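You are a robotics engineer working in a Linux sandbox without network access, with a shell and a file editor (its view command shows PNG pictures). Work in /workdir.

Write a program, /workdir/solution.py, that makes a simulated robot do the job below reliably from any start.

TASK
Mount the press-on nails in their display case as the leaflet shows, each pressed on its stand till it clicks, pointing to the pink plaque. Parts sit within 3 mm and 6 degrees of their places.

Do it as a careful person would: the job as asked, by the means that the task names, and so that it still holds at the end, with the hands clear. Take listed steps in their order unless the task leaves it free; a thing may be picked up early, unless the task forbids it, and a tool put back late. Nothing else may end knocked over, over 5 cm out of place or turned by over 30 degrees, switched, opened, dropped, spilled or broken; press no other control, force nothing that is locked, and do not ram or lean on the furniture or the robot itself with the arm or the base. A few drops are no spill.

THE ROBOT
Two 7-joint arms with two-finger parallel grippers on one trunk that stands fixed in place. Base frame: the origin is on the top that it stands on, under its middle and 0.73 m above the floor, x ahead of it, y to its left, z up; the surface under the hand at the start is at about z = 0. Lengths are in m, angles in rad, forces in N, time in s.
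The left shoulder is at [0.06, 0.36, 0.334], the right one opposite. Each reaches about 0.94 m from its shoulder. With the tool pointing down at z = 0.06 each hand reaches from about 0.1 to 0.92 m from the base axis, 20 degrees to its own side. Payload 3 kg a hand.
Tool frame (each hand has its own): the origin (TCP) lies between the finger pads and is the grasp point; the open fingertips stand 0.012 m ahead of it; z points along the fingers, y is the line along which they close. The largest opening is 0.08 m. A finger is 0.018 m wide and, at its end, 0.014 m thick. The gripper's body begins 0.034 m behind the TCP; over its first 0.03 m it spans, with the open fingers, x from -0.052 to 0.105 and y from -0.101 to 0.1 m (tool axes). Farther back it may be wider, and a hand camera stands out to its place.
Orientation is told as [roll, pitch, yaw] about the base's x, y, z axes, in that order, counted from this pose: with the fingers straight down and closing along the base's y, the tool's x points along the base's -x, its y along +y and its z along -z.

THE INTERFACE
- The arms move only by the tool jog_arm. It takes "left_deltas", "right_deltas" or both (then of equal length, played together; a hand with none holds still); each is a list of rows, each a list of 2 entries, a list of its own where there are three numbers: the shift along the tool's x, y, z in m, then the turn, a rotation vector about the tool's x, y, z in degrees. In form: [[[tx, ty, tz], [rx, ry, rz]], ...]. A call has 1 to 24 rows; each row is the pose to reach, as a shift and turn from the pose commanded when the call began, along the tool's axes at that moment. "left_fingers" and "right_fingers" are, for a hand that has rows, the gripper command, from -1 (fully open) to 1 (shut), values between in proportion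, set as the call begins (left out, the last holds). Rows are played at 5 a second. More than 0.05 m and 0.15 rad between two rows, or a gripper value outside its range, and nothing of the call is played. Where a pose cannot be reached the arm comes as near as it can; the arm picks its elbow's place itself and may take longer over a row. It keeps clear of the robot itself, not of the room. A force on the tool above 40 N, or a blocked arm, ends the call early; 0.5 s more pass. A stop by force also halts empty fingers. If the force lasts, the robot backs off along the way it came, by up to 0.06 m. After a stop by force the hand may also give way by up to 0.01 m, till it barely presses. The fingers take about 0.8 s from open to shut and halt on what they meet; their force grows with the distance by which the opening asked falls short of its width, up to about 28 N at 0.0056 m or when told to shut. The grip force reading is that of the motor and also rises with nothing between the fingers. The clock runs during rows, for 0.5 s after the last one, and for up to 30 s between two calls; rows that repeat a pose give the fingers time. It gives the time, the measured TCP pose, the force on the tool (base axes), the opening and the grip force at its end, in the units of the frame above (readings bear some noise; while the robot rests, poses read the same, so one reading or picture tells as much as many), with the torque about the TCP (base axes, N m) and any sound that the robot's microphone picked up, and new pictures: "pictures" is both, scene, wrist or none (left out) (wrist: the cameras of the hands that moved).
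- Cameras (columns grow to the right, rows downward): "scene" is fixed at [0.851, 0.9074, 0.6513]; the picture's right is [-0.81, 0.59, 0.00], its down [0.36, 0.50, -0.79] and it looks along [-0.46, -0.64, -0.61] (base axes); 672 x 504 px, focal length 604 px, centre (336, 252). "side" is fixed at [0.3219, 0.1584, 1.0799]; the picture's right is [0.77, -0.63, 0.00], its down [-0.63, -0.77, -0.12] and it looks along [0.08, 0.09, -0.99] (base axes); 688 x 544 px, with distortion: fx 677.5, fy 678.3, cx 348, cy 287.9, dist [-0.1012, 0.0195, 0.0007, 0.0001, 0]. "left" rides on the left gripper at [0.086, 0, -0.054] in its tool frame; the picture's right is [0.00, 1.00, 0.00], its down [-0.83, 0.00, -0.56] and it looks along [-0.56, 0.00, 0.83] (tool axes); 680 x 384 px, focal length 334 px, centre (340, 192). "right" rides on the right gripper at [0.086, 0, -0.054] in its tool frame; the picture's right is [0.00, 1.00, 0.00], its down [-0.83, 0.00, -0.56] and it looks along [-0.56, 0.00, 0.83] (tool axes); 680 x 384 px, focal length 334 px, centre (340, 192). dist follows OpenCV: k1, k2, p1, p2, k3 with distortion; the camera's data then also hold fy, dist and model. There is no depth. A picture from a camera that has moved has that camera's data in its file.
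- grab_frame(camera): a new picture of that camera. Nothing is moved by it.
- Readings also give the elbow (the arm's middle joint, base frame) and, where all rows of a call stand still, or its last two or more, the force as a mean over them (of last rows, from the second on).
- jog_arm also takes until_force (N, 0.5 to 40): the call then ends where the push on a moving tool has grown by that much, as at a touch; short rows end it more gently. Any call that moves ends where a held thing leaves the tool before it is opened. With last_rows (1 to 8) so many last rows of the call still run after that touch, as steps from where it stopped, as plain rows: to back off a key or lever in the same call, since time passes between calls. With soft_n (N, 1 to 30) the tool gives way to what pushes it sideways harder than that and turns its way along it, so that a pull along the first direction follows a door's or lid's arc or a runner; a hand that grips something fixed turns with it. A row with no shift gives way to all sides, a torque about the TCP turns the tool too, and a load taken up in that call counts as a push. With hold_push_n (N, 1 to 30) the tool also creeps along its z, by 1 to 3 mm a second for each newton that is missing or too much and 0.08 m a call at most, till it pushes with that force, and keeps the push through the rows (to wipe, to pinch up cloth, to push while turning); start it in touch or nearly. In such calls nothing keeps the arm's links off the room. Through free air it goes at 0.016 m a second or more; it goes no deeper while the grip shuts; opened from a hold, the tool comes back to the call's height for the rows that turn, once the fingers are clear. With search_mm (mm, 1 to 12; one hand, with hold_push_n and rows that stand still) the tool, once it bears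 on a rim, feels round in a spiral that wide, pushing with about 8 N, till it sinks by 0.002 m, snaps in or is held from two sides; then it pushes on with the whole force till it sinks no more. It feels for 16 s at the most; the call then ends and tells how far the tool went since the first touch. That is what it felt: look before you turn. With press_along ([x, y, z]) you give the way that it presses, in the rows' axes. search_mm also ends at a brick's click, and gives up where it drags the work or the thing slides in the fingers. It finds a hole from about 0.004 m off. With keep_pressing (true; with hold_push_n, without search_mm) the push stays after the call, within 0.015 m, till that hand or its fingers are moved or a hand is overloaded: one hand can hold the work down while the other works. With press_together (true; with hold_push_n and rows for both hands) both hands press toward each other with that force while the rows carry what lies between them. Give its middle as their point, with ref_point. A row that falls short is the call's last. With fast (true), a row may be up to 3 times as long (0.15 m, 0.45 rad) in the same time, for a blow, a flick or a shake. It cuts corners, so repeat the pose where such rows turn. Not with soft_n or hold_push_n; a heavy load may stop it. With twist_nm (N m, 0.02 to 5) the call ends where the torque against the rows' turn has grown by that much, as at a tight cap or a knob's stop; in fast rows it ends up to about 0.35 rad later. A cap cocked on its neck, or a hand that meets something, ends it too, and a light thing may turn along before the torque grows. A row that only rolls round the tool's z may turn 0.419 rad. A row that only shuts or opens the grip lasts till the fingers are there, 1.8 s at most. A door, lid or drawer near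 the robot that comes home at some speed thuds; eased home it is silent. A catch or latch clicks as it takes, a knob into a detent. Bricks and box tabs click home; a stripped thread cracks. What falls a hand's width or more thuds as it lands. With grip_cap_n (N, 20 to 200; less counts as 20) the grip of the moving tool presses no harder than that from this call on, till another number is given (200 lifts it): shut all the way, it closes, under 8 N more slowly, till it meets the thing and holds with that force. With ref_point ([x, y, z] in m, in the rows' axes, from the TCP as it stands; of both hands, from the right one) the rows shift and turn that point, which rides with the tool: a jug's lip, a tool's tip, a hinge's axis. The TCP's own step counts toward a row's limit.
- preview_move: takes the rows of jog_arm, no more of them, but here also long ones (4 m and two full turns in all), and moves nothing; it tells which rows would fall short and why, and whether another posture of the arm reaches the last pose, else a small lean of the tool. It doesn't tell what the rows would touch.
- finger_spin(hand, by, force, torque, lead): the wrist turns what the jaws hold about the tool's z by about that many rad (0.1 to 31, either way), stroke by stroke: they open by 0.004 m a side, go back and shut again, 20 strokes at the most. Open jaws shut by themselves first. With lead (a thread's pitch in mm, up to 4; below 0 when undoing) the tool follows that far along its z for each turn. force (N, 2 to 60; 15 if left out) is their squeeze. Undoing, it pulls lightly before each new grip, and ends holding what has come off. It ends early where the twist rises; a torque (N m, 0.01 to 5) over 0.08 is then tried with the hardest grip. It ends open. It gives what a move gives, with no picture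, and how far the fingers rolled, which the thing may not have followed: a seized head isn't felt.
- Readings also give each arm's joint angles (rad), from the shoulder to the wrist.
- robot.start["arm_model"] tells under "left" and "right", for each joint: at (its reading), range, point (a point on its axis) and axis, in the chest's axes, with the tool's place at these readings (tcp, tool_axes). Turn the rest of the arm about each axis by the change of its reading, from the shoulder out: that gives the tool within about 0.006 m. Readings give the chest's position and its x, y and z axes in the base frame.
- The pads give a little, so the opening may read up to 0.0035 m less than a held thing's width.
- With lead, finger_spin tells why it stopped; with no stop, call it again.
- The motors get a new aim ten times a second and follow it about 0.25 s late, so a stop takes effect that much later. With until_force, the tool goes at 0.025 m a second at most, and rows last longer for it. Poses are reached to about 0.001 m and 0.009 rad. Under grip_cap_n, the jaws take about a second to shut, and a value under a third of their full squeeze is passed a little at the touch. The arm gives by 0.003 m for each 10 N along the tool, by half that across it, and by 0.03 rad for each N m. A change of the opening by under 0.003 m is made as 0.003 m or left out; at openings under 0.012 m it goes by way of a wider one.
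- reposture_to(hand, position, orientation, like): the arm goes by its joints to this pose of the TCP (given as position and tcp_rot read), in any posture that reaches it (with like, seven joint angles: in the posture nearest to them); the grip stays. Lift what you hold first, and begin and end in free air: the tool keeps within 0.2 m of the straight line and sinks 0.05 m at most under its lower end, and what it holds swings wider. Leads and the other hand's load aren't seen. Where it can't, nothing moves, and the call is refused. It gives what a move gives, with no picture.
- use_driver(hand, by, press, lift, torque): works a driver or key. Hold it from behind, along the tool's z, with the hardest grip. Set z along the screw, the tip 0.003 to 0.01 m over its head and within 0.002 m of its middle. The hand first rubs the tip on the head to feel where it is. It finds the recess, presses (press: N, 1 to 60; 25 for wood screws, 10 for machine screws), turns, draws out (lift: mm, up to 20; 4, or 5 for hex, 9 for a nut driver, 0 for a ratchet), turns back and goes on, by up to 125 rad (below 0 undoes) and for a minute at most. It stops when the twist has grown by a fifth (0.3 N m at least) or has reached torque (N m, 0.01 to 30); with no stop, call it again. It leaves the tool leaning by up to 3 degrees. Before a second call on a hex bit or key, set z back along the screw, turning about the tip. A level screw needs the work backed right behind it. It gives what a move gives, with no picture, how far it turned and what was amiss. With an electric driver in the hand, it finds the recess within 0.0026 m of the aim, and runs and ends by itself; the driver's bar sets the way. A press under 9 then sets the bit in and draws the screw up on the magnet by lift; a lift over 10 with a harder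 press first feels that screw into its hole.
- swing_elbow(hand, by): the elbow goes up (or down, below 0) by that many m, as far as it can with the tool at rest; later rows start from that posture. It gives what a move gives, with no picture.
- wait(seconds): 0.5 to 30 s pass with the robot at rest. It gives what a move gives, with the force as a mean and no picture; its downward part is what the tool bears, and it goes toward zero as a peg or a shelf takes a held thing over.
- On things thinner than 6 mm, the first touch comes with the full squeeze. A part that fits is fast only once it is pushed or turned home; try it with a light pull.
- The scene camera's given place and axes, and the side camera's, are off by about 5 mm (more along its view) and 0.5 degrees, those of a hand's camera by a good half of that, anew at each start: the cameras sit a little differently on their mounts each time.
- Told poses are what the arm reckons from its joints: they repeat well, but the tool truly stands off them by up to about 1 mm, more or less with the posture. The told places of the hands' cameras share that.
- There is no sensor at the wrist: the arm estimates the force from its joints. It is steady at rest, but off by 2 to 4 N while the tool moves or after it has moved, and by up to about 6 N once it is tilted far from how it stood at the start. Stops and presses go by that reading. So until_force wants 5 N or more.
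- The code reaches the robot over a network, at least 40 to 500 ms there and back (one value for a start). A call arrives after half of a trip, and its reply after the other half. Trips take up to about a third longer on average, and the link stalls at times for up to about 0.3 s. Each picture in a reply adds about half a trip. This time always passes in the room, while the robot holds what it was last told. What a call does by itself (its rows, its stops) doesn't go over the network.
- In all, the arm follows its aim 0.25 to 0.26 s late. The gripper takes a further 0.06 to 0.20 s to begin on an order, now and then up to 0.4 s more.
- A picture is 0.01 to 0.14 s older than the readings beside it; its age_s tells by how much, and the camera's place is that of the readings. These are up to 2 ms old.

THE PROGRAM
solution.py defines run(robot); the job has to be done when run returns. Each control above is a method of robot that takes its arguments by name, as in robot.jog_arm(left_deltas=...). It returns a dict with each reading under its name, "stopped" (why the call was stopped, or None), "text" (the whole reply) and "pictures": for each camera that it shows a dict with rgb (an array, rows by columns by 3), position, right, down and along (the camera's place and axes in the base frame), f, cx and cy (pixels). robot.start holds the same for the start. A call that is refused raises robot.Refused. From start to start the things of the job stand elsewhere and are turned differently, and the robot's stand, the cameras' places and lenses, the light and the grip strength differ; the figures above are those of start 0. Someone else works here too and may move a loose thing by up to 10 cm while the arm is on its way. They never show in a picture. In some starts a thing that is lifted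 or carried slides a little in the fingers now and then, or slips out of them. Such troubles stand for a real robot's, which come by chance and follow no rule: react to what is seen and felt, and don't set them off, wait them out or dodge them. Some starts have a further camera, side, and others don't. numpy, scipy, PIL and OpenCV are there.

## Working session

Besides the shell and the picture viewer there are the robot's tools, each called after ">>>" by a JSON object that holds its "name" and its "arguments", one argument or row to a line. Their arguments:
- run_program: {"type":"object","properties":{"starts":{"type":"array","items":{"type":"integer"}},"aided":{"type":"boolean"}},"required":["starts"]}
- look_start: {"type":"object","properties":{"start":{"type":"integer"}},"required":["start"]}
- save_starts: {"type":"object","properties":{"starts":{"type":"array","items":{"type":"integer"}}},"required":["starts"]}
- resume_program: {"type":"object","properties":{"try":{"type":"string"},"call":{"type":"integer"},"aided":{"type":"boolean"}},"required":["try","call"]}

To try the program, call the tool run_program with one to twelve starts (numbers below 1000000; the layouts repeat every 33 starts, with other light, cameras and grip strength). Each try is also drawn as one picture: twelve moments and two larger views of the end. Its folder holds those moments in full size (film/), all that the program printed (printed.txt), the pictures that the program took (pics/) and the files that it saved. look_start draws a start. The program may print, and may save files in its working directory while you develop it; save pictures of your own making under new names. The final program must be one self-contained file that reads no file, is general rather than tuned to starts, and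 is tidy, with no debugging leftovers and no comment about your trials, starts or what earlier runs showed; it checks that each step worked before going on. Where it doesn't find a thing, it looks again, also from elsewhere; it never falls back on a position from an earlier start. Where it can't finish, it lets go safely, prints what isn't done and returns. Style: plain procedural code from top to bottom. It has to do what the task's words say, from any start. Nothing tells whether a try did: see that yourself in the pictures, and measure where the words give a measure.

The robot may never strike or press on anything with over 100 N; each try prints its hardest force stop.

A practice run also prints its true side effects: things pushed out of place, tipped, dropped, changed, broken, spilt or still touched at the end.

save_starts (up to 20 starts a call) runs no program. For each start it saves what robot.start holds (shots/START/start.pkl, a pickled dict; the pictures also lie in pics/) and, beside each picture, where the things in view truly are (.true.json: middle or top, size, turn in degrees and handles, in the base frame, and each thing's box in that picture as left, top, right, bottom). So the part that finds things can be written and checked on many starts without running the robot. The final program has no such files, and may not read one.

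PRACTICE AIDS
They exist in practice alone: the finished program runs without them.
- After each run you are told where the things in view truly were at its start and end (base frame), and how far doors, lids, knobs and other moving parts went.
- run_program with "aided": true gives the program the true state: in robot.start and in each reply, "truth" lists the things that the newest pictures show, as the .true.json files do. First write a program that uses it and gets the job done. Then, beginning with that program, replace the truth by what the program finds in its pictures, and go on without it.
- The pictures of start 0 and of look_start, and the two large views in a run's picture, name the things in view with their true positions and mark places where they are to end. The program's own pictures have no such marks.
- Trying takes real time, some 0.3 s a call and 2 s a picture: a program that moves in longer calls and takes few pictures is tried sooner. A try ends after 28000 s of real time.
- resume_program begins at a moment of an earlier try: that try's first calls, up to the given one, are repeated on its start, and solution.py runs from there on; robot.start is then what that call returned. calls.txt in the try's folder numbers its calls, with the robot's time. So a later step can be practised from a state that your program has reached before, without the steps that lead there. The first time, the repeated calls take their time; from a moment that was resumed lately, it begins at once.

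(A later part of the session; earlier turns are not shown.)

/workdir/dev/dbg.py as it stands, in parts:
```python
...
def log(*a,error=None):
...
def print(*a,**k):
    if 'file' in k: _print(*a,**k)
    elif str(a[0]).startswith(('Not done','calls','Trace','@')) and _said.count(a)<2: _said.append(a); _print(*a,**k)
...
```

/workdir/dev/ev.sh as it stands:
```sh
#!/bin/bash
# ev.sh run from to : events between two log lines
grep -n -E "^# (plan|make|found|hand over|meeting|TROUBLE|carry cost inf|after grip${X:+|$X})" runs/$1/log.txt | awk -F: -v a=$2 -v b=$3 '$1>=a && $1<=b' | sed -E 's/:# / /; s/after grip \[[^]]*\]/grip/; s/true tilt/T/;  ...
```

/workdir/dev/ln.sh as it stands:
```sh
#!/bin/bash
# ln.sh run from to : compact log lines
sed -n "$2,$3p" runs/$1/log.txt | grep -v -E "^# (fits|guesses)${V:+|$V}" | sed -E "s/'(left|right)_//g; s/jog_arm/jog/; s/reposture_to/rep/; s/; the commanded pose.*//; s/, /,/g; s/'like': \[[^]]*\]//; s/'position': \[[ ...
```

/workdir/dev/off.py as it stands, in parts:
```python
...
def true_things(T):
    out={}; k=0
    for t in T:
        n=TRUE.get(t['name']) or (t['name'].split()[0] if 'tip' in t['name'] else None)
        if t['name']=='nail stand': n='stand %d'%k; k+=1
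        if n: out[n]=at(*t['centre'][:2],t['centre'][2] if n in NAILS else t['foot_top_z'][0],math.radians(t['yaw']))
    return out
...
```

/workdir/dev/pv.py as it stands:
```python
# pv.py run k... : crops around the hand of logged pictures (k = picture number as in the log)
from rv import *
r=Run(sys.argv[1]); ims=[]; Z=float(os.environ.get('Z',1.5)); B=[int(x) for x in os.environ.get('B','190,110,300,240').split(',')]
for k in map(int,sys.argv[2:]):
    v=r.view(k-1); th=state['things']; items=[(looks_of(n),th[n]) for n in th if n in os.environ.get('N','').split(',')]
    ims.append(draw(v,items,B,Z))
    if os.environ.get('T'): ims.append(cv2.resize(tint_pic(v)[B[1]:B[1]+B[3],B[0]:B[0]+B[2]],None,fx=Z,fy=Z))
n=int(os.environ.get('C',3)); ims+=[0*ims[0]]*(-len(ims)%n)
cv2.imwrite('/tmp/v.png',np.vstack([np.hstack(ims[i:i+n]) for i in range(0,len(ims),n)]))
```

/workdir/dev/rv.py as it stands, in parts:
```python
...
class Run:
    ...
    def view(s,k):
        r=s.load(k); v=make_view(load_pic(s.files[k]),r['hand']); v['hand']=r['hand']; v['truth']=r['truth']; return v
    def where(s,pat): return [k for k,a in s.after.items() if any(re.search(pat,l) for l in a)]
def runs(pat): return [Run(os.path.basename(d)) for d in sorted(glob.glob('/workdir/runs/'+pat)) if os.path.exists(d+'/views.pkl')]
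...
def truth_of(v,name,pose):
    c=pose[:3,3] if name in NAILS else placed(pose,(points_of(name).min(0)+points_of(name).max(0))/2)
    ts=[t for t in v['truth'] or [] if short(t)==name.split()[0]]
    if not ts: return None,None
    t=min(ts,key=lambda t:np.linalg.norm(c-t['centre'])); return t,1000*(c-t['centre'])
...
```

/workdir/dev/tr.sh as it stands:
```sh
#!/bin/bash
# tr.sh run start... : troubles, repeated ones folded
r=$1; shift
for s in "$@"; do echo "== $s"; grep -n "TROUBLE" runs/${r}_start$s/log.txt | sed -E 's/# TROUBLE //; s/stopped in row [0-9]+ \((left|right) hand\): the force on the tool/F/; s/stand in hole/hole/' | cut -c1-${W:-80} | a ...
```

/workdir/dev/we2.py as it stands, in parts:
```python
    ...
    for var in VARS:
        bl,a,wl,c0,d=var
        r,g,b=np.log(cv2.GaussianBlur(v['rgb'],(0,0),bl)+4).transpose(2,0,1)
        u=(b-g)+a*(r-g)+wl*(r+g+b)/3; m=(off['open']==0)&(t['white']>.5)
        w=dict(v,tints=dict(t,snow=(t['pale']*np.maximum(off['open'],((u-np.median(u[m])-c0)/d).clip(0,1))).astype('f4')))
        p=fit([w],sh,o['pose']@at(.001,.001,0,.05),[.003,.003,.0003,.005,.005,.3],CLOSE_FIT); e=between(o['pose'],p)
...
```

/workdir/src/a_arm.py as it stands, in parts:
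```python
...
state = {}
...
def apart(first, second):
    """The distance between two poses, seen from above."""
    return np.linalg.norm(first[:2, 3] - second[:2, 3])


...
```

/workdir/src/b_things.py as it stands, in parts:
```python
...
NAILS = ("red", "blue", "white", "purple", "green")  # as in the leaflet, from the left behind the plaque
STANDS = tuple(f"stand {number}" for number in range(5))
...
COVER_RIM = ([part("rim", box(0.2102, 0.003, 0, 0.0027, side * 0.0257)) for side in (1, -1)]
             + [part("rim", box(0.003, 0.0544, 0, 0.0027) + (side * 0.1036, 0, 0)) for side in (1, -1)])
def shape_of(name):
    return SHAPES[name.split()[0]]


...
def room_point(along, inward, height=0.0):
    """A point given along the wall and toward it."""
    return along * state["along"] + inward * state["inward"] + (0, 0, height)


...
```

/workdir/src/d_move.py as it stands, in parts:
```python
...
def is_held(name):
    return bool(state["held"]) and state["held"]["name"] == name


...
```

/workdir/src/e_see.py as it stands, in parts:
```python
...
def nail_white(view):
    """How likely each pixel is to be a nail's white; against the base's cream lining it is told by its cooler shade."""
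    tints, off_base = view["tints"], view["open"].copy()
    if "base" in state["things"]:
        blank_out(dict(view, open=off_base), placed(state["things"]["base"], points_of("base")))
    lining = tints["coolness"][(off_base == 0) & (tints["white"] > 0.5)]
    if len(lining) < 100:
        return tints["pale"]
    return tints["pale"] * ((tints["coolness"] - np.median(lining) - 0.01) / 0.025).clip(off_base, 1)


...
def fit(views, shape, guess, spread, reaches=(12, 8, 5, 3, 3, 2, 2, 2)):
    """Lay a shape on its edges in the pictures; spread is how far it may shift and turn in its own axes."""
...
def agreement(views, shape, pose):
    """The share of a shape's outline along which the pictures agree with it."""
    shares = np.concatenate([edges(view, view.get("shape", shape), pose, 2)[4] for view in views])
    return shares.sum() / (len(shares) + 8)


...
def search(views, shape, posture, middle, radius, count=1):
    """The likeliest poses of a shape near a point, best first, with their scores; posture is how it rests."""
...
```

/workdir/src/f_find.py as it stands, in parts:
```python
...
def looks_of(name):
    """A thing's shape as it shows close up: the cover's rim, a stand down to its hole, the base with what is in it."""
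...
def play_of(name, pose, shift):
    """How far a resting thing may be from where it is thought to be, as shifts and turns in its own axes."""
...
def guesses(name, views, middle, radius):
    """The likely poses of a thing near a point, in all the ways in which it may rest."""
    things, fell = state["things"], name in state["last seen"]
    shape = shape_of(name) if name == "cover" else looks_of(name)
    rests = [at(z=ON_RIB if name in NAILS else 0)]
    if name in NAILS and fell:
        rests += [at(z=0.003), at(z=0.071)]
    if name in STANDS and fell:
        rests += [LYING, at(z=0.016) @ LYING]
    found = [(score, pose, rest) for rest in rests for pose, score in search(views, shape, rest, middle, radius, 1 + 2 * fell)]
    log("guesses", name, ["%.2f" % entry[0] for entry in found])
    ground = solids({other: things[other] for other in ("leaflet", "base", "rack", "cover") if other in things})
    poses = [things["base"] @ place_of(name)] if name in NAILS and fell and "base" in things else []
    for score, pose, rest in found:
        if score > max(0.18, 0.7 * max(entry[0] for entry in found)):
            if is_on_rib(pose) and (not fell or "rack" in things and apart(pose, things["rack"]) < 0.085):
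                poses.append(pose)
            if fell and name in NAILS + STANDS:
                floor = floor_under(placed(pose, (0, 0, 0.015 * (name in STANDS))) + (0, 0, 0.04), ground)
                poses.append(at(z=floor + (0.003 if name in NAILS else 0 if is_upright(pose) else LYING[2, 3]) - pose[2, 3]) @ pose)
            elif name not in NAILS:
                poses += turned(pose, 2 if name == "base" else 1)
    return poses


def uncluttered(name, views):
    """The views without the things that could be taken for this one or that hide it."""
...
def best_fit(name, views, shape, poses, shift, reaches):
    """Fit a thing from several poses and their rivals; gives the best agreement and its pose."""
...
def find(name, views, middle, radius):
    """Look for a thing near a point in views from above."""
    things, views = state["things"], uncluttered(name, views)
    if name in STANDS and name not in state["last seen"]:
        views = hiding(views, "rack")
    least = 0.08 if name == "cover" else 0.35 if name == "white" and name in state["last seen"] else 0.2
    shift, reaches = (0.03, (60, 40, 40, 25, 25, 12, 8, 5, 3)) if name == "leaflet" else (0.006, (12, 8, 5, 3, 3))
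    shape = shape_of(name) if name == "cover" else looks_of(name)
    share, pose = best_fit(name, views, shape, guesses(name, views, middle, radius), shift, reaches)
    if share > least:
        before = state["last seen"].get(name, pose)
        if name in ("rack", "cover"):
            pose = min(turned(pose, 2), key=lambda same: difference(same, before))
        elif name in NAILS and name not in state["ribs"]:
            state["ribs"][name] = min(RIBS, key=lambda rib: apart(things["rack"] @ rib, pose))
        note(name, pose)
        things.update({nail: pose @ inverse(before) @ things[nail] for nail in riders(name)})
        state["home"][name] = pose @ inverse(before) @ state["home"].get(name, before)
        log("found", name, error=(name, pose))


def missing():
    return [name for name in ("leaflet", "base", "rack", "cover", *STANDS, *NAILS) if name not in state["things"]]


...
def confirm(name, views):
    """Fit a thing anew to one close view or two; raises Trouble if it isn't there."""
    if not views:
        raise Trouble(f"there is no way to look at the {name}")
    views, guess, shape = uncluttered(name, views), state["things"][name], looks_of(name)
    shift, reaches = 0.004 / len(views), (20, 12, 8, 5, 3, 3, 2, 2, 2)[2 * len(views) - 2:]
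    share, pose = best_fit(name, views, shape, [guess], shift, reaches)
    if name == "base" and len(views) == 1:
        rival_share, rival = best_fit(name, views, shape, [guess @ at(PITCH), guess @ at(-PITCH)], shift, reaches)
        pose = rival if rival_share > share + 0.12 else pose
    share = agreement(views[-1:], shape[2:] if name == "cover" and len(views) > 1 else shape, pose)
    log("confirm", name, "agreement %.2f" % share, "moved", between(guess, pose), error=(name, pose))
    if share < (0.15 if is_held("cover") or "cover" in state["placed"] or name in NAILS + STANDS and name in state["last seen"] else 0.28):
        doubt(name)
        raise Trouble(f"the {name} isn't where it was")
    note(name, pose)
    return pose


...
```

View /tmp/v.png

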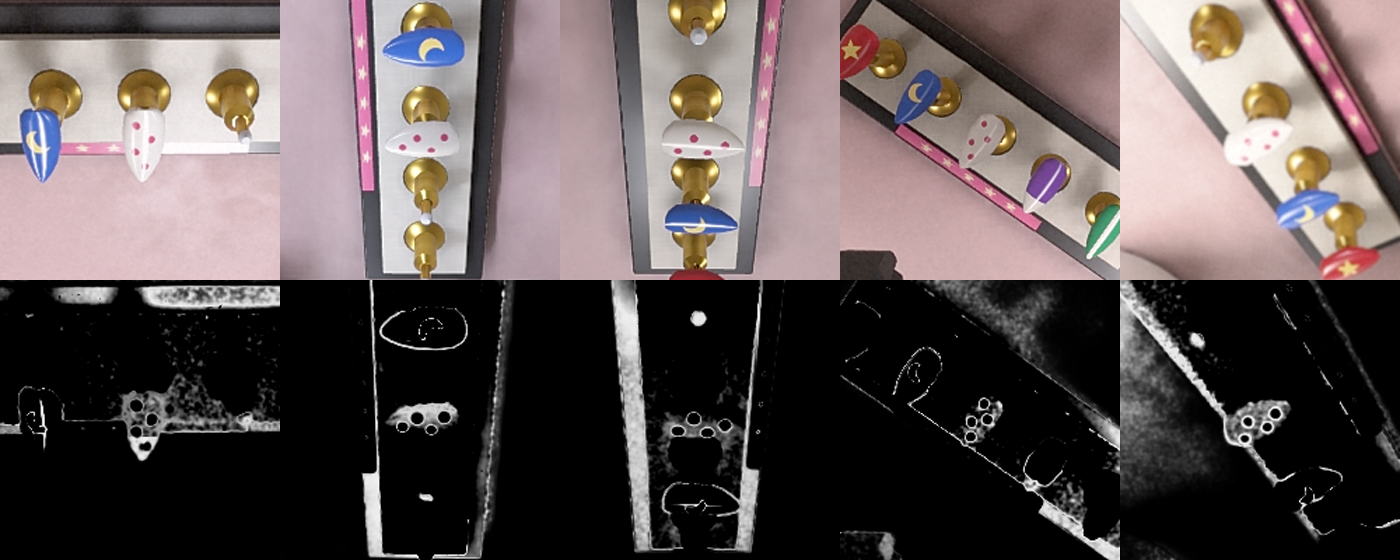

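```bash
cd /workdir/dev && sed -i 's/bl,a,wl,c0,d=var/bl,a,wl,c0,d,fl=var/; s|/d).clip(0,1))|/d).clip(fl,1))|' we2.py && (python3 we2.py "[(.8,.5,0,.002,.025,.25),(.8,.8,0,.002,.025,.25),(.8,.5,0,.004,.02,0)]" > /tmp/a.txt &  python3 we2.py "[(.8,.5,0,0,.03,.35),(.8,.8,0,0,.03,.35),(.8,.7,.02,0,.03,.3)]" > /tmp/b.txt; wait); cat /tmp/a.txt /tmp/b.txt
```

```text
045_start386 66
('none', (0.8, 0.5, 0, 0.002, 0.025, 0.25)) 47 ag [0.   0.   0.01 0.03 0.07 0.11] mm [1.83 4.11] deg [ 3.72 11.52]
('none', (0.8, 0.5, 0, 0.004, 0.02, 0)) 47 ag [0.   0.01 0.01 0.03 0.07 0.14] mm [1.69 4.47] deg [3.12 9.73]
('none', (0.8, 0.8, 0, 0.002, 0.025, 0.25)) 47 ag [0.   0.   0.01 0.03 0.07 0.13] mm [1.91 4.8 ] deg [ 4.24 11.19]
('placed', (0.8, 0.5, 0, 0.002, 0.025, 0.25)) 120 ag [0.16 0.28 0.37 0.51 0.64 0.71] mm [0.76 1.53] deg [0.84 2.56]
('placed', (0.8, 0.5, 0, 0.004, 0.02, 0)) 120 ag [0.16 0.31 0.38 0.56 0.69 0.77] mm [0.77 1.53] deg [0.9 2.9]
('placed', (0.8, 0.8, 0, 0.002, 0.025, 0.25)) 120 ag [0.15 0.27 0.34 0.48 0.63 0.7 ] mm [0.77 1.53] deg [0.84 2.53]
045_start386 66
048_start460 116
049_start478 75
('none', (0.8, 0.5, 0, 0, 0.03, 0.35)) 47 ag [0.   0.   0.   0.04 0.06 0.11] mm [2.22 4.04] deg [ 4.06 11.1 ]
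('none', (0.8, 0.7, 0.02, 0, 0.03, 0.3)) 47 ag [0.   0.   0.01 0.04 0.06 0.12] mm [1.9  4.82] deg [ 3.72 11.72]
('none', (0.8, 0.8, 0, 0, 0.03, 0.35)) 47 ag [0.   0.   0.01 0.04 0.06 0.12] mm [2.02 3.66] deg [ 3.28 11.02]
('placed', (0.8, 0.5, 0, 0, 0.03, 0.35)) 120 ag [0.15 0.25 0.34 0.47 0.63 0.69] mm [0.79 1.53] deg [0.82 2.51]
('placed', (0.8, 0.7, 0.02, 0, 0.03, 0.3)) 120 ag [0.17 0.28 0.38 0.5  0.65 0.71] mm [0.78 1.53] deg [0.79 2.55]
('placed', (0.8, 0.8, 0, 0, 0.03, 0.35)) 120 ag [0.14 0.24 0.31 0.43 0.61 0.7 ] mm [0.77 1.53] deg [0.87 2.38]
```

```bash
cd /workdir && X="confirm cover|confirm base" W=130 dev/ev.sh 049_start482 100 260 26; X="confirm cover" W=130 dev/ev.sh 049_start482 900 1000 14; for n in 148 915; do head -$n runs/049_start482/log.txt | grep picture | tail -1; done
```

```text
112 TROUBLE stand in hole 1 the right hand fell short: stopped in row 10 (right hand): the force on the tool changed by as much as
122 found cover | err -308.9 363.4 0.0 yaw 97 tilt 0 T 0
123 plan stand 0 right cost 1.4 lean -0.00
138 grip 0.0112 asked 0 holds
147 confirm base 0.14 moved [-0.3 5.2 0.0 0.0 -0.0 -3.0] | err -0.0 -0.3 6.5 yaw 0 tilt 0 T 0
148 TROUBLE stand in hole 1 the base isn't where it was
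155 found base | err 1.1 0.6 6.8 yaw -0 tilt 0 T 0
162 confirm base 0.14 moved [-1.1 0.2 -0.0 -0.0 0.0 -0.2] | err 0.4 -0.2 6.8 yaw -0 tilt 0 T 0
163 TROUBLE stand in hole 1 the base isn't where it was
173 found base | err 1.0 0.9 6.7 yaw -0 tilt 0 T 0
180 confirm base 0.16 moved [-1.4 0.6 -0.0 0.0 0.0 -0.2] | err -0.3 0.0 6.7 yaw -0 tilt 0 T 0
181 TROUBLE stand in hole 1 the base isn't where it was
191 found base | err 1.2 0.8 6.5 yaw -0 tilt 0 T 0
209 found stand 0 | err -0.7 -0.4 1.1 yaw 0 tilt 0 T 0
210 plan stand 0 right cost 1.5 lean -0.25
226 grip 0.0112 asked 0 holds
236 confirm base 0.47 moved [-1.8 0.6 -0.0 -0.0 -0.0 0.0] | err -0.3 -0.3 6.5 yaw -0 tilt 0 T 0
241 confirm base 0.40 moved [-0.1 -0.0 0.1 -0.0 0.0 0.0] | err -0.4 -0.4 6.7 yaw -0 tilt 0 T 0
251 confirm base 0.46 moved [0.1 0.1 -0.2 0.0 0.0 0.0] | err -0.3 -0.3 6.5 yaw -0 tilt 0 T 0
259 confirm base 0.78 moved [0.0 -0.1 -0.0 -0.0 -0.0 -0.2] | err -0.2 -0.4 6.5 yaw -0 tilt 0 T 0
909 plan cover left cost 5.0 lean -0.45
914 confirm cover 0.00 moved [0.0 -0.1 0.0 -0.0 -0.0 -0.0] | err -309.0 363.5 0.0 yaw -83 tilt 0 T 0
915 TROUBLE cover the cover isn't where it was
922 found cover | err -348.9 331.1 -0.0 yaw -83 tilt 0 T 0
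940 plan cover left cost 5.0 lean 0.50
945 confirm cover 0.00 moved [0.2 -0.0 0.0 0.0 -0.0 0.0] | err -348.7 331.3 -0.0 yaw 97 tilt 0 T 0
946 TROUBLE cover the cover isn't where it was
953 found cover | err -356.4 325.1 -0.0 yaw 97 tilt 0 T 0
965 plan cover left cost 4.9 lean 0.50
970 confirm cover 0.00 moved [0.4 0.0 0.0 0.0 -0.0 0.0] | err -356.1 325.5 -0.0 yaw 97 tilt 0 T 0
971 TROUBLE cover the cover isn't where it was
978 found cover | err -328.8 352.7 -0.0 yaw 97 tilt 0 T 0
990 plan cover left cost 4.9 lean -0.45
995 confirm cover 0.00 moved [0.0 -0.1 0.0 -0.0 0.0 -0.0] | err -328.9 352.8 -0.0 yaw -83 tilt 0 T 0
74 picture 22 right
474 picture 108 left
```

```bash
cd /workdir && python3 - <<'EOF'
import sys; sys.path.insert(0,'/workdir/dev'); from ed import *
sub(E,'- 0.01) / 0.025).clip(off_base, 1)','- 0.004) / 0.02).clip(np.maximum(off_base, 0.15), 1)')
EOF
grep -n "found cover\|guesses cover\|fits cover" runs/049_start482/log.txt | head -9 | cut -c1-150; W=190 dev/ln.sh 049_start482 103 122; cat src/d_move.py
```

```text
35:# guesses cover ['0.37']
36:# fits cover ['0.23']
37:# found cover | err -301.4 338.9 0.0 yaw 97 tilt 0 true tilt 0
120:# guesses cover ['0.40', '0.38', '0.36']
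121:# fits cover ['0.29', '0.28', '0.30']
122:# found cover | err -308.9 363.4 0.0 yaw 97 tilt 0 true tilt 0
913:# fits cover ['0.00']
920:# guesses cover ['0.28', '0.25', '0.25']
921:# fits cover ['0.30', '0.26', '0.23']
50 jog r {(2,[[0.0,0.0,0.0]),fingers': 0.15} [0.3921,0.1888,0.1148] [0.002,-0.002,2.096] F [0.0,-0.6,1.2] w 0.034
51 picture 16 right
# confirm stand 0 0.47 moved [-0.1 -1.8 -0.0 -0.0 0.0 -0.0] | err 0.6 -0.0 1.1 yaw 0 tilt 0 T 0
52 jog r {(5,[[0.0001,-0.0018,0.055]),uf: 12} [0.3937,0.1886,0.0602] [0.002,-0.002,2.096] F [0.2,0.6,1.4] w 0.034
53 picture 17 right
# confirm stand 0 0.38 moved [0.0 0.1 -0.0 -0.0 0.0 -0.0] | err 0.5 -0.0 1.1 yaw 0 tilt 0 T 0
54 jog r {(10,[[-0.0,0.0001,0.035]),uf: 12} [0.3954,0.191,0.0321] [-0.03,-0.009,2.093] F [0.5,1.0,1.6] w 0.034 ["F 
# TROUBLE stand in hole 1 the right hand fell short: F 
55 jog r {(6,[[-0.0008,-0.0026,-0.0879])} [0.3954,0.1908,0.1206] [-0.026,-0.009,2.093] F [-0.1,-1.0,-1.3] w 0.034
56 rep r {} [0.2275,0.2414,0.1194] [0.056,-0.103,2.365] F [1.0,-0.6,0.2] w 0.034
57 rep r {} [0.3245,-0.3203,0.3311] [0.005,0.007,0.75] F [1.3,0.2,0.4] w 0.034
58 rep l {} [0.2838,0.5952,0.2072] [0.0,0.593,-0.002] F [0.6,1.9,-0.5] w 0.0792
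59 picture 18 left
60 rep l {} [0.1784,0.5454,0.2079] [0.005,0.588,1.054] F [0.5,2.1,-0.7] w 0.0792
61 picture 19 left
# found cover | err -308.9 363.4 0.0 yaw 97 tilt 0 T 0


# ---------------------------------------------------------------- moving

def act(control, **arguments):
    """Call a control and keep track of the readings and of what is in the hand."""
    reply = getattr(state["robot"], control)(**arguments)
    state["reading"].update(reply)
    if "snap" in str(reply.get("heard")):
        state["clicked"].update(name for name in NAILS if name in state["placed"] or is_held(name))
    held = state["held"]
    if held:
        state["things"][held["name"]] = tool_of(held["hand"]) @ inverse(held["hold"])
        width = width_of(held["hand"])
        if width < held["asked"] + 0.0005 or "left the tool" in (reply.get("stopped") or ""):
            state["held"] = None
            state["aim"][held["hand"]] = tool_of(held["hand"])
            forget(held["name"])
            raise Trouble(f"the {held['name']} slipped out of the fingers")
        if abs(width - held["width"]) > 0.0015:
            held["tries"] = 0
    return reply


def is_held(name):
    return bool(state["held"]) and state["held"]["name"] == name


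def forget(name):
    """A thing is no longer where it was; if it lay on the rack, that may have been moved with it."""
    things = state["things"]
    if name in things:
        pose = state["last seen"][name] = things.pop(name)
        if "rack" in things and apart(pose, things["rack"]) < 0.11 and pose[2, 3] < 0.024:
            forget("rack")
    state["placed"].pop(name, None)
    state["inspected"] = False


def bumped():
    """Something was in the way, so the cover, the one tall thing that is loose, may have been moved."""
    if not is_held("cover") and "cover" not in state["placed"]:
        forget("cover")


def carried_balls(hand):
    """Balls that fill the fingers and what they hold, in the tool's axes."""
    balls, held = finger_balls(width_of(hand)), state["held"]
    if not held or held["hand"] != hand:
        return balls
    low, high = points_of(held["name"]).min(0), points_of(held["name"]).max(0)
    middles = (low + high) / 2 + np.outer(np.linspace(-0.4, 0.4, 5), (high[0] - low[0], 0, 0))
    return np.vstack([balls, np.insert(placed(inverse(held["hold"]), middles), 3, math.hypot(*(high - low)[1:]) / 2, 1)])


def route(hand, goal):
    """Postures that lead to the goal clear of everything, by straight joint moves."""
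    start, rng, held = joints_of(hand), state["rng"], state["held"]
    planes, carried = solids(without(state["things"], held and held["name"])), carried_balls(hand)

    def spare(joints):
        tips, axes = link_frames(hand, joints)[6]
        load = distance_to(planes, tips[:, None] + carried[:, :3] @ axes.swapaxes(1, 2)) - carried[:, 3]
        room = np.minimum(room_gap(hand, joints, planes), load.min(1))
        return np.minimum(own_gap(hand, joints, joints_of(OTHER[hand])) - 0.02, room - 0.025)

    ends = np.array([start, goal])
    tight = np.minimum(spare(ends), 0) - 0.002
    edge = min(TABLE_EDGE + 0.08, *link_frames(hand, ends)[6][0] @ state["inward"]) - 0.01 if held else -9

    def is_clear(a, b):
        joints = np.linspace(a, b, int(np.abs(b - a).max() / 0.04) + 2)
        needed = np.minimum((tight + 0.04 * np.abs(joints[:, None] - ends).max(-1)).min(1), 0)
        tips = link_frames(hand, joints)[6][0]
        astray = np.linalg.norm(tips - np.linspace(tips[0], tips[-1], len(tips)), axis=1).max()
        return (astray < 0.17 and tips[:, 2].min() > tips[[0, -1], 2].min() - 0.035
                and (tips @ state["inward"]).min() > edge and (spare(joints) >= needed).all())

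    if is_clear(start, goal):
        return [goal]
    for spread in (0.15, 0.3, 0.6, 1.0):
        via = start + rng.uniform(-0.2, 1.2, (1500, 1)).clip(0, 1) * (goal - start) + rng.normal(0, spread, (1500, 7))
        via[::2, [2, 4]] *= 0.3
        via[::2, 5] = math.pi - via[::2, 1] - via[::2, 3]
        via = via[((via > LOW + 0.05) & (via < HIGH - 0.05)).all(1)]
        nodes = np.vstack([ends, via[(spare(via) > 0.005) & (link_frames(hand, via)[6][0][:, 2] > 0.11)][:90]])
        tips, axes = link_frames(hand, nodes)[6]
        cost = np.linalg.norm(nodes[:, None] - nodes, axis=-1) + 2 + axes[:, 2, 2] + 3 * tips[:, 2]
        checked = set()
        for _ in range(400):
            before = dijkstra(cost, indices=0, return_predecessors=True)[1]
            if before[1] < 0:
                break
            chain = [1]
            while chain[0]:
                chain.insert(0, before[chain[0]])
            for a, b in zip(chain, chain[1:]):
                if (a, b) not in checked and not is_clear(nodes[a], nodes[b]):
                    cost[a, b] = cost[b, a] = 0
                    break
                checked.add((a, b))
            else:
                return list(nodes[chain[1:]])
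    state["failed"].append((hand, pose_from(*link_frames(hand, goal)[6])))
    raise Trouble(f"there is no clear way for the {hand} arm")


def travel(hand, goal):
    """Take the arm through free air into a posture, once the other arm is folded away."""
    other = OTHER[hand]
    if np.abs(joints_of(other) - rest_posture(other)).max() > 0.3:
        follow_route(other, rest_posture(other))
    follow_route(hand, goal)


def follow_route(hand, goal):
    """A leg that the robot refuses is gone in halves."""
    legs = route(hand, goal)
    while legs:
        tool = pose_from(*link_frames(hand, legs[0])[6])
        try:
            reply = act("reposture_to", hand=hand, position=tool[:3, 3].tolist(), like=legs[0].tolist(),
                        orientation=Rotation.from_matrix((tool @ DOWNWARD)[:3, :3]).as_euler("xyz").tolist())
        except state["robot"].Refused:
            if np.abs(legs[0] - joints_of(hand)).max() > 0.4 and len(legs) < 12:
                legs.insert(0, (legs[0] + joints_of(hand)) / 2)
            else:
                move(hand, tool)
                legs.pop(0)
            continue
        state["aim"][hand] = tool_of(hand) if reply["stopped"] else tool
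        if reply["stopped"]:
            bumped()
            raise Trouble(f"the {hand} arm was stopped on its way: {reply['stopped']}")
        legs.pop(0)


def jog(hand, *poses, step=0.02, opening=None, **options):
    """Lead the tool straight through some poses and let it come to rest, or stop where the options say."""
    aim = state["aim"][hand]
    rows = []
    for start, end in zip((aim,) + poses, poses):
        change = between(start, end)
        count = int(max(np.linalg.norm(change[:3]) / step, np.linalg.norm(change[3:]) / 0.1)) + 1
        rows += [between(aim, start @ nudge(change * (row + 1) / count)) for row in range(count)]
    rows = [[row[:3].tolist(), np.degrees(row[3:]).tolist()] for row in rows + rows[-1:]]
    if opening is not None:
        options[hand + "_fingers"] = float(np.clip(1 - opening / 0.04, -1, 1))
    reply = act("jog_arm", **{hand + "_deltas": rows}, **options)
    state["aim"][hand] = tool_of(hand) if reply["stopped"] or "out of reach" in reply["text"] else poses[-1]
    return reply


def move(hand, *poses, **options):
    """Jog through free air, and make sure of getting there."""
    reply = jog(hand, *poses, **options)
    if difference(tool_of(hand), poses[-1]) > 0.004:
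        state["failed"].append((hand, poses[-1]))
        if reply["stopped"]:
            bumped()
        raise Trouble(f"the {hand} hand fell short: {reply['stopped'] or 'out of reach'}")


def touch_down(hand, depth, force=6):
    """Sink slowly till the tool meets something, by this depth at most; tells whether it did."""
    goal = at(z=-depth) @ state["aim"][hand]
    reply = jog(hand, goal, step=max(0.0015, depth / 22), until_force=force)
    if "out of reach" in reply["text"] and not reply["stopped"] and difference(tool_of(hand), goal) > 0.007:
        state["failed"].append((hand, goal))
        raise Trouble(f"the {hand} hand can't get low enough")
    return bool(reply["stopped"])


def set_fingers(hand, opening):
    jog(hand, state["aim"][hand], opening=opening)


def rise(hand, height):
    """Go straight up till the tool is at least this high."""
    if tool_of(hand)[2, 3] < height - 0.005:
        jog(hand, at(z=height - state["aim"][hand][2, 3]) @ state["aim"][hand])


def home_in(hand, pose, along, across):
    """The joints stick, so go up and come down again till the tool is this close to a pose, along the fingers and across."""
    for _ in range(6):
        off = between(tool_of(hand), pose)
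        if abs(off[1]) < across and math.hypot(off[0], off[2] / 2) < along:
            return
        aim = state["aim"][hand] @ nudge(0.8 * off)
        move(hand, at(z=0.006) @ aim, aim, step=0.003)
```

```bash
cd /workdir/dev && head -122 ../runs/049_start482/log.txt | grep picture | tail -2; N=cover,base T=1 C=4 Z=0.55 B=0,0,680,384 python3 pv.py 049_start482 17 18 22 109
```

```text
59 picture 18 left
61 picture 19 left
```

View /tmp/v.png

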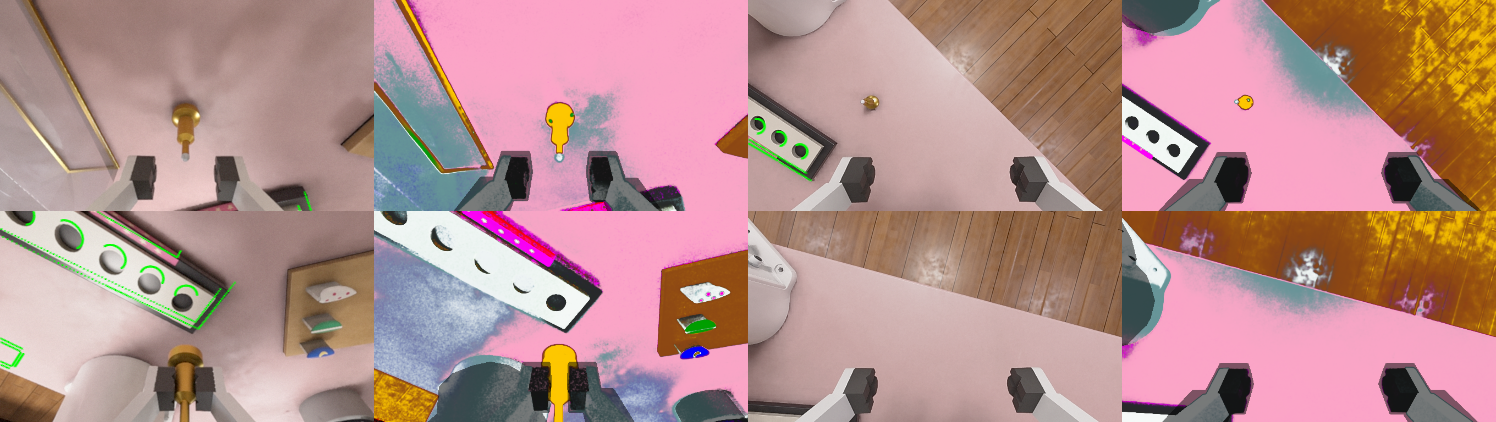

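```bash
cd /workdir && python3 - <<'EOF'
import re,glob,numpy as np
n=0;rows=[]
for f in sorted(glob.glob('runs/0[34]*/log.txt')):
    seen=set(); L=open(f).read().split('\n'); n+=1
    for i,l in enumerate(L):
        m=re.match(r'# found (\w+)( \d)? \| err (\S+) (\S+) (\S+) yaw (\S+)',l)
        if m and (m[1],m[2]) not in seen:
            seen.add((m[1],m[2])); e=np.hypot(float(m[3]),float(m[4]))
            if e>(25 if m[1]=='leaflet' else 9): print(f[5:-8],m[1],round(e),m[6])
        m=re.match(r'# confirm base agreement (\S+) .*err (\S+) (\S+) (\S+) yaw (\S+)',l)
        if m and f[5:8]>='040': rows.append((float(m[1]),np.hypot(float(m[2]),float(m[3])),f[5:-8],i+1,'cover' in ''.join(x for x in L[max(0,i-25):i] if x.startswith(('# in hand','# plan')))))
print(n,len(rows))
print('bad fits',[(a,round(e),f,i) for a,e,f,i,c in rows if e>3][:30])
print('low but right',[(a,f,i) for a,e,f,i,c in rows if e<=3 and a<.31 and not c][:30])
print('low, cover',np.percentile([a for a,e,f,i,c in rows if c],[0,1,5,50]))
EOF
```

```text
036_start11 cover 14 180
037_start11 cover 14 179
038_start8 leaflet 66 -1
039_start18 cover 12 180
046_start418 leaflet 66 2
049_start482 cover 454 97
134 3848
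bad fits [(0.0, 65, '048_start464', 89), (0.6, 4, '048_start467', 424), (0.44, 3, '048_start467', 429), (0.59, 3, '048_start467', 472), (0.47, 3, '048_start467', 477), (0.04, 69, '049_start477', 97)]
low but right [(0.3, '040_start1015', 1275), (0.29, '040_start1015', 1332), (0.21, '040_start994', 1221), (0.25, '040_start994', 1230), (0.26, '040_start994', 1282), (0.29, '040_start994', 1296), (0.28, '044_start330', 803), (0.23, '044_start333', 794), (0.3, '044_start361', 804), (0.27, '045_start384', 936), (0.23, '047_start434', 1506), (0.26, '048_start460', 203), (0.28, '048_start462', 199), (0.16, '048_start465', 1755), (0.29, '048_start468', 255), (0.29, '049_start474', 815), (0.14, '049_start482', 147), (0.14, '049_start482', 162), (0.16, '049_start482', 180)]
low, cover [0.14   0.1826 0.21   0.37  ]
```

```bash
cd /workdir && grep -n '"failed"' src/c_plan.py; grep -n "def usable_postures" -A42 src/c_plan.py; cd dev; cat > cv.py <<'EOF'
# cover candidates in the first survey of logged runs
from rv import *
R=runs(sys.argv[1])[int(sys.argv[2])::2]
for r in R:
    ks=r.where('^found cover')
    if not ks: continue
    k=ks[0]; views=[r.view(i) for i in range(max(3,k-6),k+1)]
    T={}
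    for v in views: T.update(true_things([t for t in v['truth'] or [] if t['name']!='nail stand']))
    if 'cover' not in T: continue
    th=r.recs[k+1]['things']; state['things']={n:th[n] for n in ('leaflet','base','rack') if n in th}
    views=uncluttered('cover',views); mid=room_point(.42,.08); out=[]
    for tag,shape in (('body',shape_of('cover')),('rim',COVER_RIM),('both',shape_of('cover')+COVER_RIM)):
        o=[]
        for pose,score in search(views,shape,np.eye(4),mid,.56,3):
            p=pose
            if tag=='body': p=fit(views,shape_of('cover'),pose,play_of('cover',pose,.006),(12,8,5,3,3))
            p=fit(views,COVER_RIM,p,play_of('cover',pose,.006),(12,8,5,3,3))
            o.append('%s%.2f/%.2f'%('*' if apart(p,T['cover'])<.006 else '',score,agreement(views,COVER_RIM,p)))
        out.append(' '.join(o))
    print(r.d[-12:],' | '.join(out),flush=True)
EOF
(python3 cv.py '04[459]*' 0 > /tmp/a.txt & python3 cv.py '04[459]*' 1 > /tmp/b.txt; wait); cat /tmp/a.txt /tmp/b.txt | cut -c10- | sed 's/0\././g' | sort | head -40
```

```text
49:                     for other, pose in state["failed"])
43:def usable_postures(hand, tool, planes):
44-    """The postures in which the arm can be sent to a tool pose, and what each costs."""
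45-    joints = postures(hand, tool)
46-    joints = joints[(np.abs(joints[:, 2]) < 1.5) & (np.minimum(joints - LOW, HIGH - joints).min(1) > 0.14)]
47-    cost = awkwardness(hand, joints, planes, 0.14) if len(joints) else np.zeros(0)
48-    cost += 12 * sum(other == hand and apart(pose, tool) < 0.02 and np.trace(pose[:3, :3].T @ tool[:3, :3]) > 2.985
49-                     for other, pose in state["failed"])
50-    return joints[cost < np.inf], cost[cost < np.inf]
51-
52-
53-def reach(hand, tool, planes, opening):
54-    """The cost of working at a pose, and the posture from which to go down to it."""
55-    way = [at(z=rise) @ tool for rise in (0, 0.03, 0.06)]
56-    fingers = ball_gap(way, finger_balls(opening), planes)
57-    if fingers < 0.0005 or ball_gap(way, HAND_BALLS, planes) < 0.003:
58-        return np.inf, None
59-    high, high_cost = usable_postures(hand, HOVER @ tool, planes)
60-    if not len(high):
61-        return np.inf, None
62-    low = lowered(hand, high, HOVER[2, 3])
63-    cost = awkwardness(hand, low, planes, 0.05) + 0.5 * high_cost + 4 * np.maximum(np.abs(low - high).max(1) - 0.3, 0)
64-    return cost.min() + 60 * max(0.008 - fingers, 0), high[cost.argmin()] if cost.min() < np.inf else None
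65-
66-
67-def finger_drop(tool):
68-    """How far the fingertips reach below the tool's origin."""
69-    return -(box(0.017, 0, 0, 0.0123) @ tool[2, :3]).min()
70-
71-
72-def tips_at(point, yaw, lean, gap=0.0007):
73-    """The tool's pose with the fingertips down to a point; if it leans, their ends pass it by this gap."""
74-    tool = at(*point, yaw, lean) @ DOWNWARD @ at(lean and math.copysign(0.0085, lean) - gap / lean, 0, -0.0123)
75-    tool[2, 3] = point[2] + finger_drop(tool)
76-    return tool
77-
78-
79-def width_across(name):
80-    """The width of a thing where it is gripped."""
81-    return 2 * points_of(name)[:, 0].max() if name in NAILS else {"cover": 0.054, "base": 0.0695, "rack": 0.004}.get(name, 0.012)
82-
83-
84-def by_ends(name, hold):
85-    """Whether a hold has a nail's two ends between the fingers."""
330 *.51/.54 .39/.35 .36/.28 | *.33/.54 .19/.33 .19/.28 | *.46/.54 .32/.34 .32/.28
333 *.36/.58 .27/.36 .25/.39 | *.45/.59 .30/.39 .29/.36 | *.43/.59 .31/.36 .30/.39
334 *.52/.54 .40/.30 .38/.27 | *.43/.55 .28/.27 .26/.28 | *.52/.55 .37/.28 .36/.28
338 *.60/.49 .49/.30 .48/.30 | *.35/.49 .22/.36 .22/.26 | *.51/.49 .39/.30 .39/.26
339 *.37/.51 .30/.28 .28/.28 | *.39/.50 .25/.27 .24/.30 | *.39/.50 .29/.27 .27/.28
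345 *.40/.58 .31/.38 .28/.34 | *.47/.59 .34/.36 .32/.34 | *.45/.59 .33/.34 .33/.36
346 *.61/.40 .47/.26 .45/.22 | *.27/.40 .18/.23 .18/.25 | *.53/.39 .40/.24 .40/.24
350 *.41/.65 .32/.46 .30/.38 | *.32/.65 .23/.39 .22/.46 | *.39/.65 .30/.46 .29/.40
353 *.49/.56 .38/.33 .35/.32 | *.36/.57 .25/.32 .22/.32 | *.47/.56 .35/.31 .34/.33
356 *.40/.76 .32/.50 *.30/.77 | *.56/.77 .39/.45 .38/.51 | *.51/.77 .39/.51 .36/.45
358 *.44/.43 .34/.21 .32/.22 | *.35/.42 .22/.24 .22/.22 | *.43/.42 .31/.22 .31/.23
361 *.62/.37 .51/.25 .46/.25 | *.27/.37 .20/.25 .20/.23 | *.51/.38 .41/.23 .39/.25
363 *.61/.45 .46/.30 .45/.26 | *.27/.45 .16/.26 .16/.28 | *.49/.45 .36/.26 .35/.29
365 *.61/.49 .47/.27 .44/.30 | *.38/.50 .27/.26 .27/.30 | *.57/.50 .43/.26 .41/.29
366 *.27/.63 .20/.40 .18/.39 | *.47/.64 .33/.41 .30/.38 | *.36/.64 .26/.41 .24/.37
367 *.54/.60 .42/.33 .41/.34 | *.49/.59 .30/.33 .29/.33 | *.56/.59 .41/.33 .40/.33
378 *.40/.40 .31/.25 .28/.24 | *.30/.40 .22/.23 .21/.23 | *.37/.39 .28/.21 .27/.25
383 *.35/.67 .28/.00 .27/.46 | *.34/.67 .24/.45 .22/.39 | *.38/.67 .29/.47 .27/.39
384 *.57/.35 .45/.18 .43/.16 | *.23/.36 .15/.15 .14/.17 | *.46/.36 .32/.18 .32/.17
386 *.53/.50 .41/.30 .38/.28 | *.35/.51 .23/.30 .22/.29 | *.50/.50 .37/.29 .36/.29
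388 *.52/.54 .42/.33 .37/.30 | *.38/.54 .25/.30 .25/.33 | *.49/.54 .37/.33 .34/.30
389 *.41/.74 .32/.48 .32/.53 | *.52/.74 .37/.44 .36/.51 | *.46/.74 .35/.45 .34/.51
391 *.59/.49 .45/.27 .45/.26 | *.39/.49 .26/.27 .24/.27 | *.56/.50 .41/.27 .40/.27
394 *.56/.49 .46/.29 .41/.31 | *.39/.49 .26/.30 .26/.29 | *.51/.48 .40/.29 .37/.30
472 *.36/.47 .29/.32 .24/.29 | *.29/.47 .21/.29 .19/.30 | *.36/.47 .29/.30 .24/.29
473 *.62/.38 .47/.23 .46/.20 | *.19/.37 .14/.16 .14/.16 | *.49/.38 .36/.22 .36/.21
474 *.42/.53 .35/.35 .32/.32 | *.46/.54 .33/.32 .31/.35 | *.46/.54 .35/.35 .34/.33
475 *.51/.42 .39/.30 .37/.27 | *.26/.42 .19/.28 .18/.27 | *.44/.42 .33/.27 .33/.28
476 *.48/.48 .38/.32 .35/.34 | *.44/.49 .33/.32 .32/.33 | *.50/.48 .39/.34 .37/.31
477 *.29/.42 .24/.26 .24/.00 | *.29/.42 .21/.27 .20/.24 | *.31/.42 .25/.27 .20/.23
478 *.54/.35 .42/.20 .39/.16 | *.25/.35 .16/.20 .16/.16 | *.46/.35 .35/.20 .33/.18
479 *.50/.64 .41/.40 .36/.41 | *.40/.64 .26/.38 .25/.40 | *.51/.64 .39/.38 .36/.43
480 *.55/.63 .43/.37 .41/.39 | *.43/.63 .30/.39 .28/.36 | *.56/.63 .42/.41 .42/.36
481 *.49/.44 .40/.24 .39/.26 | *.31/.44 .22/.25 .22/.24 | *.44/.44 .35/.24 .35/.25
482 .36/.00 .35/.00 *.32/.63 | *.28/.62 .20/.38 .20/.44 | *.31/.62 .25/.39 .23/.00
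483 *.59/.46 .46/.26 .45/.24 | *.31/.45 .19/.26 .18/.17 | *.50/.45 .37/.26 .36/.25
```

```bash
cd /workdir && cat > /tmp/e1.py <<'EOF'
import sys; sys.path.insert(0,'/workdir/dev'); from ed import *
sub(F,'''    shape = shape_of(name) if name == "cover" else looks_of(name)
    rests =''','''    shape, count = (shape_of(name) + COVER_RIM, 3) if name == "cover" else (looks_of(name), 1 + 2 * fell)
    rests =''')
sub(F,'radius, 1 + 2 * fell)]','radius, count)]')
sub(F,'''least = 0.08 if name == "cover" else 0.35 if''','''least = 0.35 if''')
sub(F,'''    shape = shape_of(name) if name == "cover" else looks_of(name)
    share, pose = best_fit(name, views, shape, guesses''','''    share, pose = best_fit(name, views, looks_of(name), guesses''')
sub(F,'''    if share < (0.15 if is_held("cover") or "cover" in state["placed"] or name in NAILS + STANDS and name in state["last seen"] else 0.28):
''','''    hard_to_see = name in state["last seen"] or is_held("cover") or "cover" in state["placed"]
    if share < (0.28 if not hard_to_see else 0.11 if name == "base" else 0.15):
''')
EOF
python3 /tmp/e1.py; X="placed red|confirm red" W=130 dev/ev.sh 049_start475 360 420 8;  X="placed purple|confirm purple" W=130 dev/ev.sh 049_start482 735 800 8; W=70 M=600 dev/tr.sh 049 473 474 476 477 478 479 480 481 483
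```

```text
362 placed red 0.78 [0.1 0.2 0.0 0.0 -0.0 -2.9] | err 0.0 0.2 -1.0 yaw 4 tilt 0 T 0
372 placed red 0.69 [0.5 -0.2 0.1 0.0 0.0 -3.8] | err -0.5 0.1 -1.0 yaw 4 tilt 0 T 0
373 TROUBLE red nail the red isn't in its place
386 plan red right cost 1.1 lean -0.00
394 confirm red 0.82 moved [0.0 -1.3 -0.1 0.0 0.0 -0.7] | err -0.8 0.9 -1.1 yaw 0 tilt 0 T 0
398 confirm red 0.87 moved [-0.0 0.2 0.5 -0.0 0.0 -0.0] | err -0.7 0.8 -0.6 yaw 0 tilt 0 T 0
402 grip 0.016 asked 0.0107 holds
415 placed red 0.66 [-0.4 -0.4 0.1 0.0 -0.0 -1.5] | err -0.5 0.1 -0.7 yaw -0 tilt 0 T 0
745 placed purple 0.74 [0.4 0.5 -0.0 -0.0 0.0 3.3] | err 0.3 -0.5 -0.1 yaw -2 tilt 0 T 0
754 placed purple 0.50 [-0.6 0.4 0.0 -0.0 -0.0 3.7] | err 0.0 -0.2 -0.1 yaw -2 tilt 0 T 0
755 TROUBLE purple nail the purple isn't in its place
774 plan purple right cost 3.0 lean -0.30
781 confirm purple 0.50 moved [-0.1 0.2 -0.1 -0.0 0.0 -0.3] | err -0.1 0.1 -0.2 yaw 1 tilt 0 T 0
785 confirm purple 0.49 moved [-0.2 0.2 0.4 0.0 0.0 0.3] | err -0.4 0.1 0.2 yaw 1 tilt 0 T 0
789 grip 0.0129 asked 0.0079 holds
== 473
== 474
678:green nail the green isn't in its place | 740:cover the cover isn't where it was 
== 476
98:hole 1 the stand 3 slipped out of the fingers | 180:hole 2 the stand 0 slipped out of the fingers | 688:purple nail the purple isn't in its place 
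== 477
98:hole 1 the base isn't where it was | 607:white nail the white isn't in its place 
== 478
== 479
109:hole 1 the stand 2 slipped out of the fingers | 240:hole 2 the stand 1 slipped out of the fingers | 808:purple nail the purple isn't in its place 
== 480
305:hole 5 the right hand fell short: out of reach | 667:green nail the green nail sits askew in the fingers | 704:green nail the purple isn't in its place | 845:green nail the green isn't in its place 
== 481
536:white nail the white nail sits askew in the fingers | 644:white nail the white isn't in its place 
== 483
758:green nail the green slipped out of the fingers | 877:cover the green isn't in its place 
```

```bash
cd /workdir && X="placed purple" W=120 dev/ev.sh 049_start480 560 745 12; echo; X="placed green" W=120 dev/ev.sh 049_start483 820 930 12; echo; X="confirm cover" W=120 dev/ev.sh 049_start474 730 790 8; W=170 dev/ln.sh 049_start480 300 305
```

```text
561 plan purple right cost 2.7 lean 0.45
576 grip 0.013 asked 0.0079 holds
606 placed purple 0.81 [-0.1 -0.2 0.0 -0.0 0.0 -0.8] | err 0.2 0.1 -0.9 yaw 1 tilt 0 T 0
636 placed purple 0.70 [0.0 0.6 -0.0 -0.0 -0.0 -2.7] | err 0.6 -0.8 0.2 yaw 2 tilt 0 T 0
637 plan green right cost 4.2 lean -0.42
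653 grip 0.012 asked 0.0067 holds
667 TROUBLE green nail the green nail sits askew in the fingers
686 found green | err -0.0 -0.0 0.0 yaw -2 tilt 0 T 1
696 placed purple 0.65 [0.0 0.8 -0.0 -0.0 0.0 -3.0] | err 0.4 -0.1 -0.4 yaw 2 tilt 0 T 0
703 placed purple 0.75 [-0.2 0.0 0.0 -0.0 -0.0 -3.1] | err -0.0 -0.5 -0.1 yaw 2 tilt 0 T 0
704 TROUBLE green nail the purple isn't in its place
717 plan purple left cost 1.1 lean -0.00

829 placed green 0.49 [-0.3 -0.3 0.1 -0.0 -0.0 4.3] | err 0.1 -0.2 -1.9 yaw -4 tilt 0 T 0
856 placed green 0.58 [0.7 -0.7 0.0 -0.0 0.0 1.7] | err 0.0 0.8 -1.7 yaw -3 tilt 0 T 0
869 placed green 0.50 [1.0 -1.0 0.0 -0.0 -0.0 10.5] | err 0.5 -0.2 -1.7 yaw -4 tilt 0 T 0
876 placed green 0.55 [0.3 -0.5 -0.0 0.0 -0.0 3.7] | err 0.2 0.5 -1.1 yaw -4 tilt 0 T 0
877 TROUBLE cover the green isn't in its place
890 plan green left cost 2.4 lean -0.30
910 grip 0.0119 asked 0.0067 holds

735 confirm cover 0.68 moved [1.2 -4.5 0.0 -0.0 -0.0 1.8] | err -0.7 1.1 -0.0 yaw 0 tilt 0 T 0
739 confirm cover 0.01 moved [0.0 -0.1 -0.0 -0.0 0.0 0.2] | err -25.8 85.1 -0.0 yaw -1 tilt 0 T 0
740 TROUBLE cover the cover isn't where it was
748 found cover | err -1.4 0.5 -0.0 yaw -0 tilt 0 T 0
760 plan cover left cost 0.4 lean -0.00
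765 confirm cover 0.82 moved [-1.1 1.3 -0.1 -0.0 0.0 0.4] | err 0.2 1.2 -0.1 yaw -0 tilt 0 T 0
769 confirm cover 0.75 moved [0.0 0.0 -0.1 0.0 0.0 0.0] | err 0.2 1.2 -0.2 yaw -0 tilt 0 T 0
773 grip 0.054 asked 0 holds
156 rep {} REFUSED it found no way there; nothing moved
157 rep {} REFUSED it found no way there; nothing moved
158 rep r {} [0.1749,-0.3928,0.1185] [-0.094,1.058,-0.612] F [-0.2,0.4,1.8] w 0.011
159 rep {} REFUSED it found no way there; nothing moved
160 jog r {(4,[[0.0147,-0.0006,0.0137])} [0.1726,-0.391,0.1201] [-0.08,1.093,-0.583] F [0.0,-2.2,1.9] w 0.011 ["right hand out of reach,approached as far as the arm can: 
# TROUBLE stand in hole 5 the right hand fell short: out of reach
```

```bash
cd /workdir/dev && cat > fs.py <<'EOF'
# replay the first survey of logged runs with the present code
from rv import *
R=runs(sys.argv[1])[int(sys.argv[2])::int(sys.argv[3])]
for r in R:
    ks=r.where('^found cover')
    if not ks: continue
    k=ks[0]; views=[r.view(i) for i in range(max(3,k-6),k+1)]
    T=[t for v in views for t in v['truth'] or []]; out=[]
    def best_fit(*a,_f=globals().setdefault('_bf',best_fit)):
        global last; last=_f(*a); return last
    for name in missing():
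        if name=='leaflet': find(name,views,room_point(.45,.45),.25)
        elif name not in NAILS: find(name,views,room_point(.42,.08),.56)
        elif 'rack' in state['things']: find(name,views,state['things']['rack'][:3,3],.09)
        if name not in state['things']: out.append(name+' MISSING %.2f'%last[0]); continue
        t,e=truth_of(dict(truth=T),name,state['things'][name]); e=np.hypot(*e[:2]) if t else -1
        out.append('%s%d'%(name[0],100*last[0])+('(%d mm)'%e if e>(25 if name=='leaflet' else 6) else ''))
    print(r.d[-3:],' '.join(out),flush=True)
EOF
(python3 fs.py '049*' 0 2 > /tmp/a.txt & python3 fs.py '049*' 1 2 > /tmp/b.txt; wait); cat /tmp/a.txt /tmp/b.txt | sort | head -30; cat > /tmp/t.py <<'EOF'
import sys; sys.path.insert(0,'/workdir/dev')
from rv import *
def log(*a,error=None): print(*[str(x)[:150] for x in a], error[1][:3,3] if error else '')
for run,ks in (('049_start475',(81,82)),('049_start472',(108,109))):
    r=Run(run); views=[r.view(k-1) for k in ks]; state['home']={}
    find('white',views,state['last seen']['white'][:3,3]*(1,1,0),.2)
EOF
python3 /tmp/t.py
```

```text
Traceback (most recent call last):
  File "/workdir/dev/fs.py", line 17, in <module>
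    out.append('%s%d'%(name[0],100*last[0])+('(%d mm)'%e if e>(25 if name=='leaflet' else 6) else ''))
                                   ^^^^
NameError: name 'last' is not defined. Did you mean: 'ast'?
Traceback (most recent call last):
  File "/workdir/dev/fs.py", line 17, in <module>
    out.append('%s%d'%(name[0],100*last[0])+('(%d mm)'%e if e>(25 if name=='leaflet' else 6) else ''))
                                   ^^^^
NameError: name 'last' is not defined. Did you mean: 'ast'?
```

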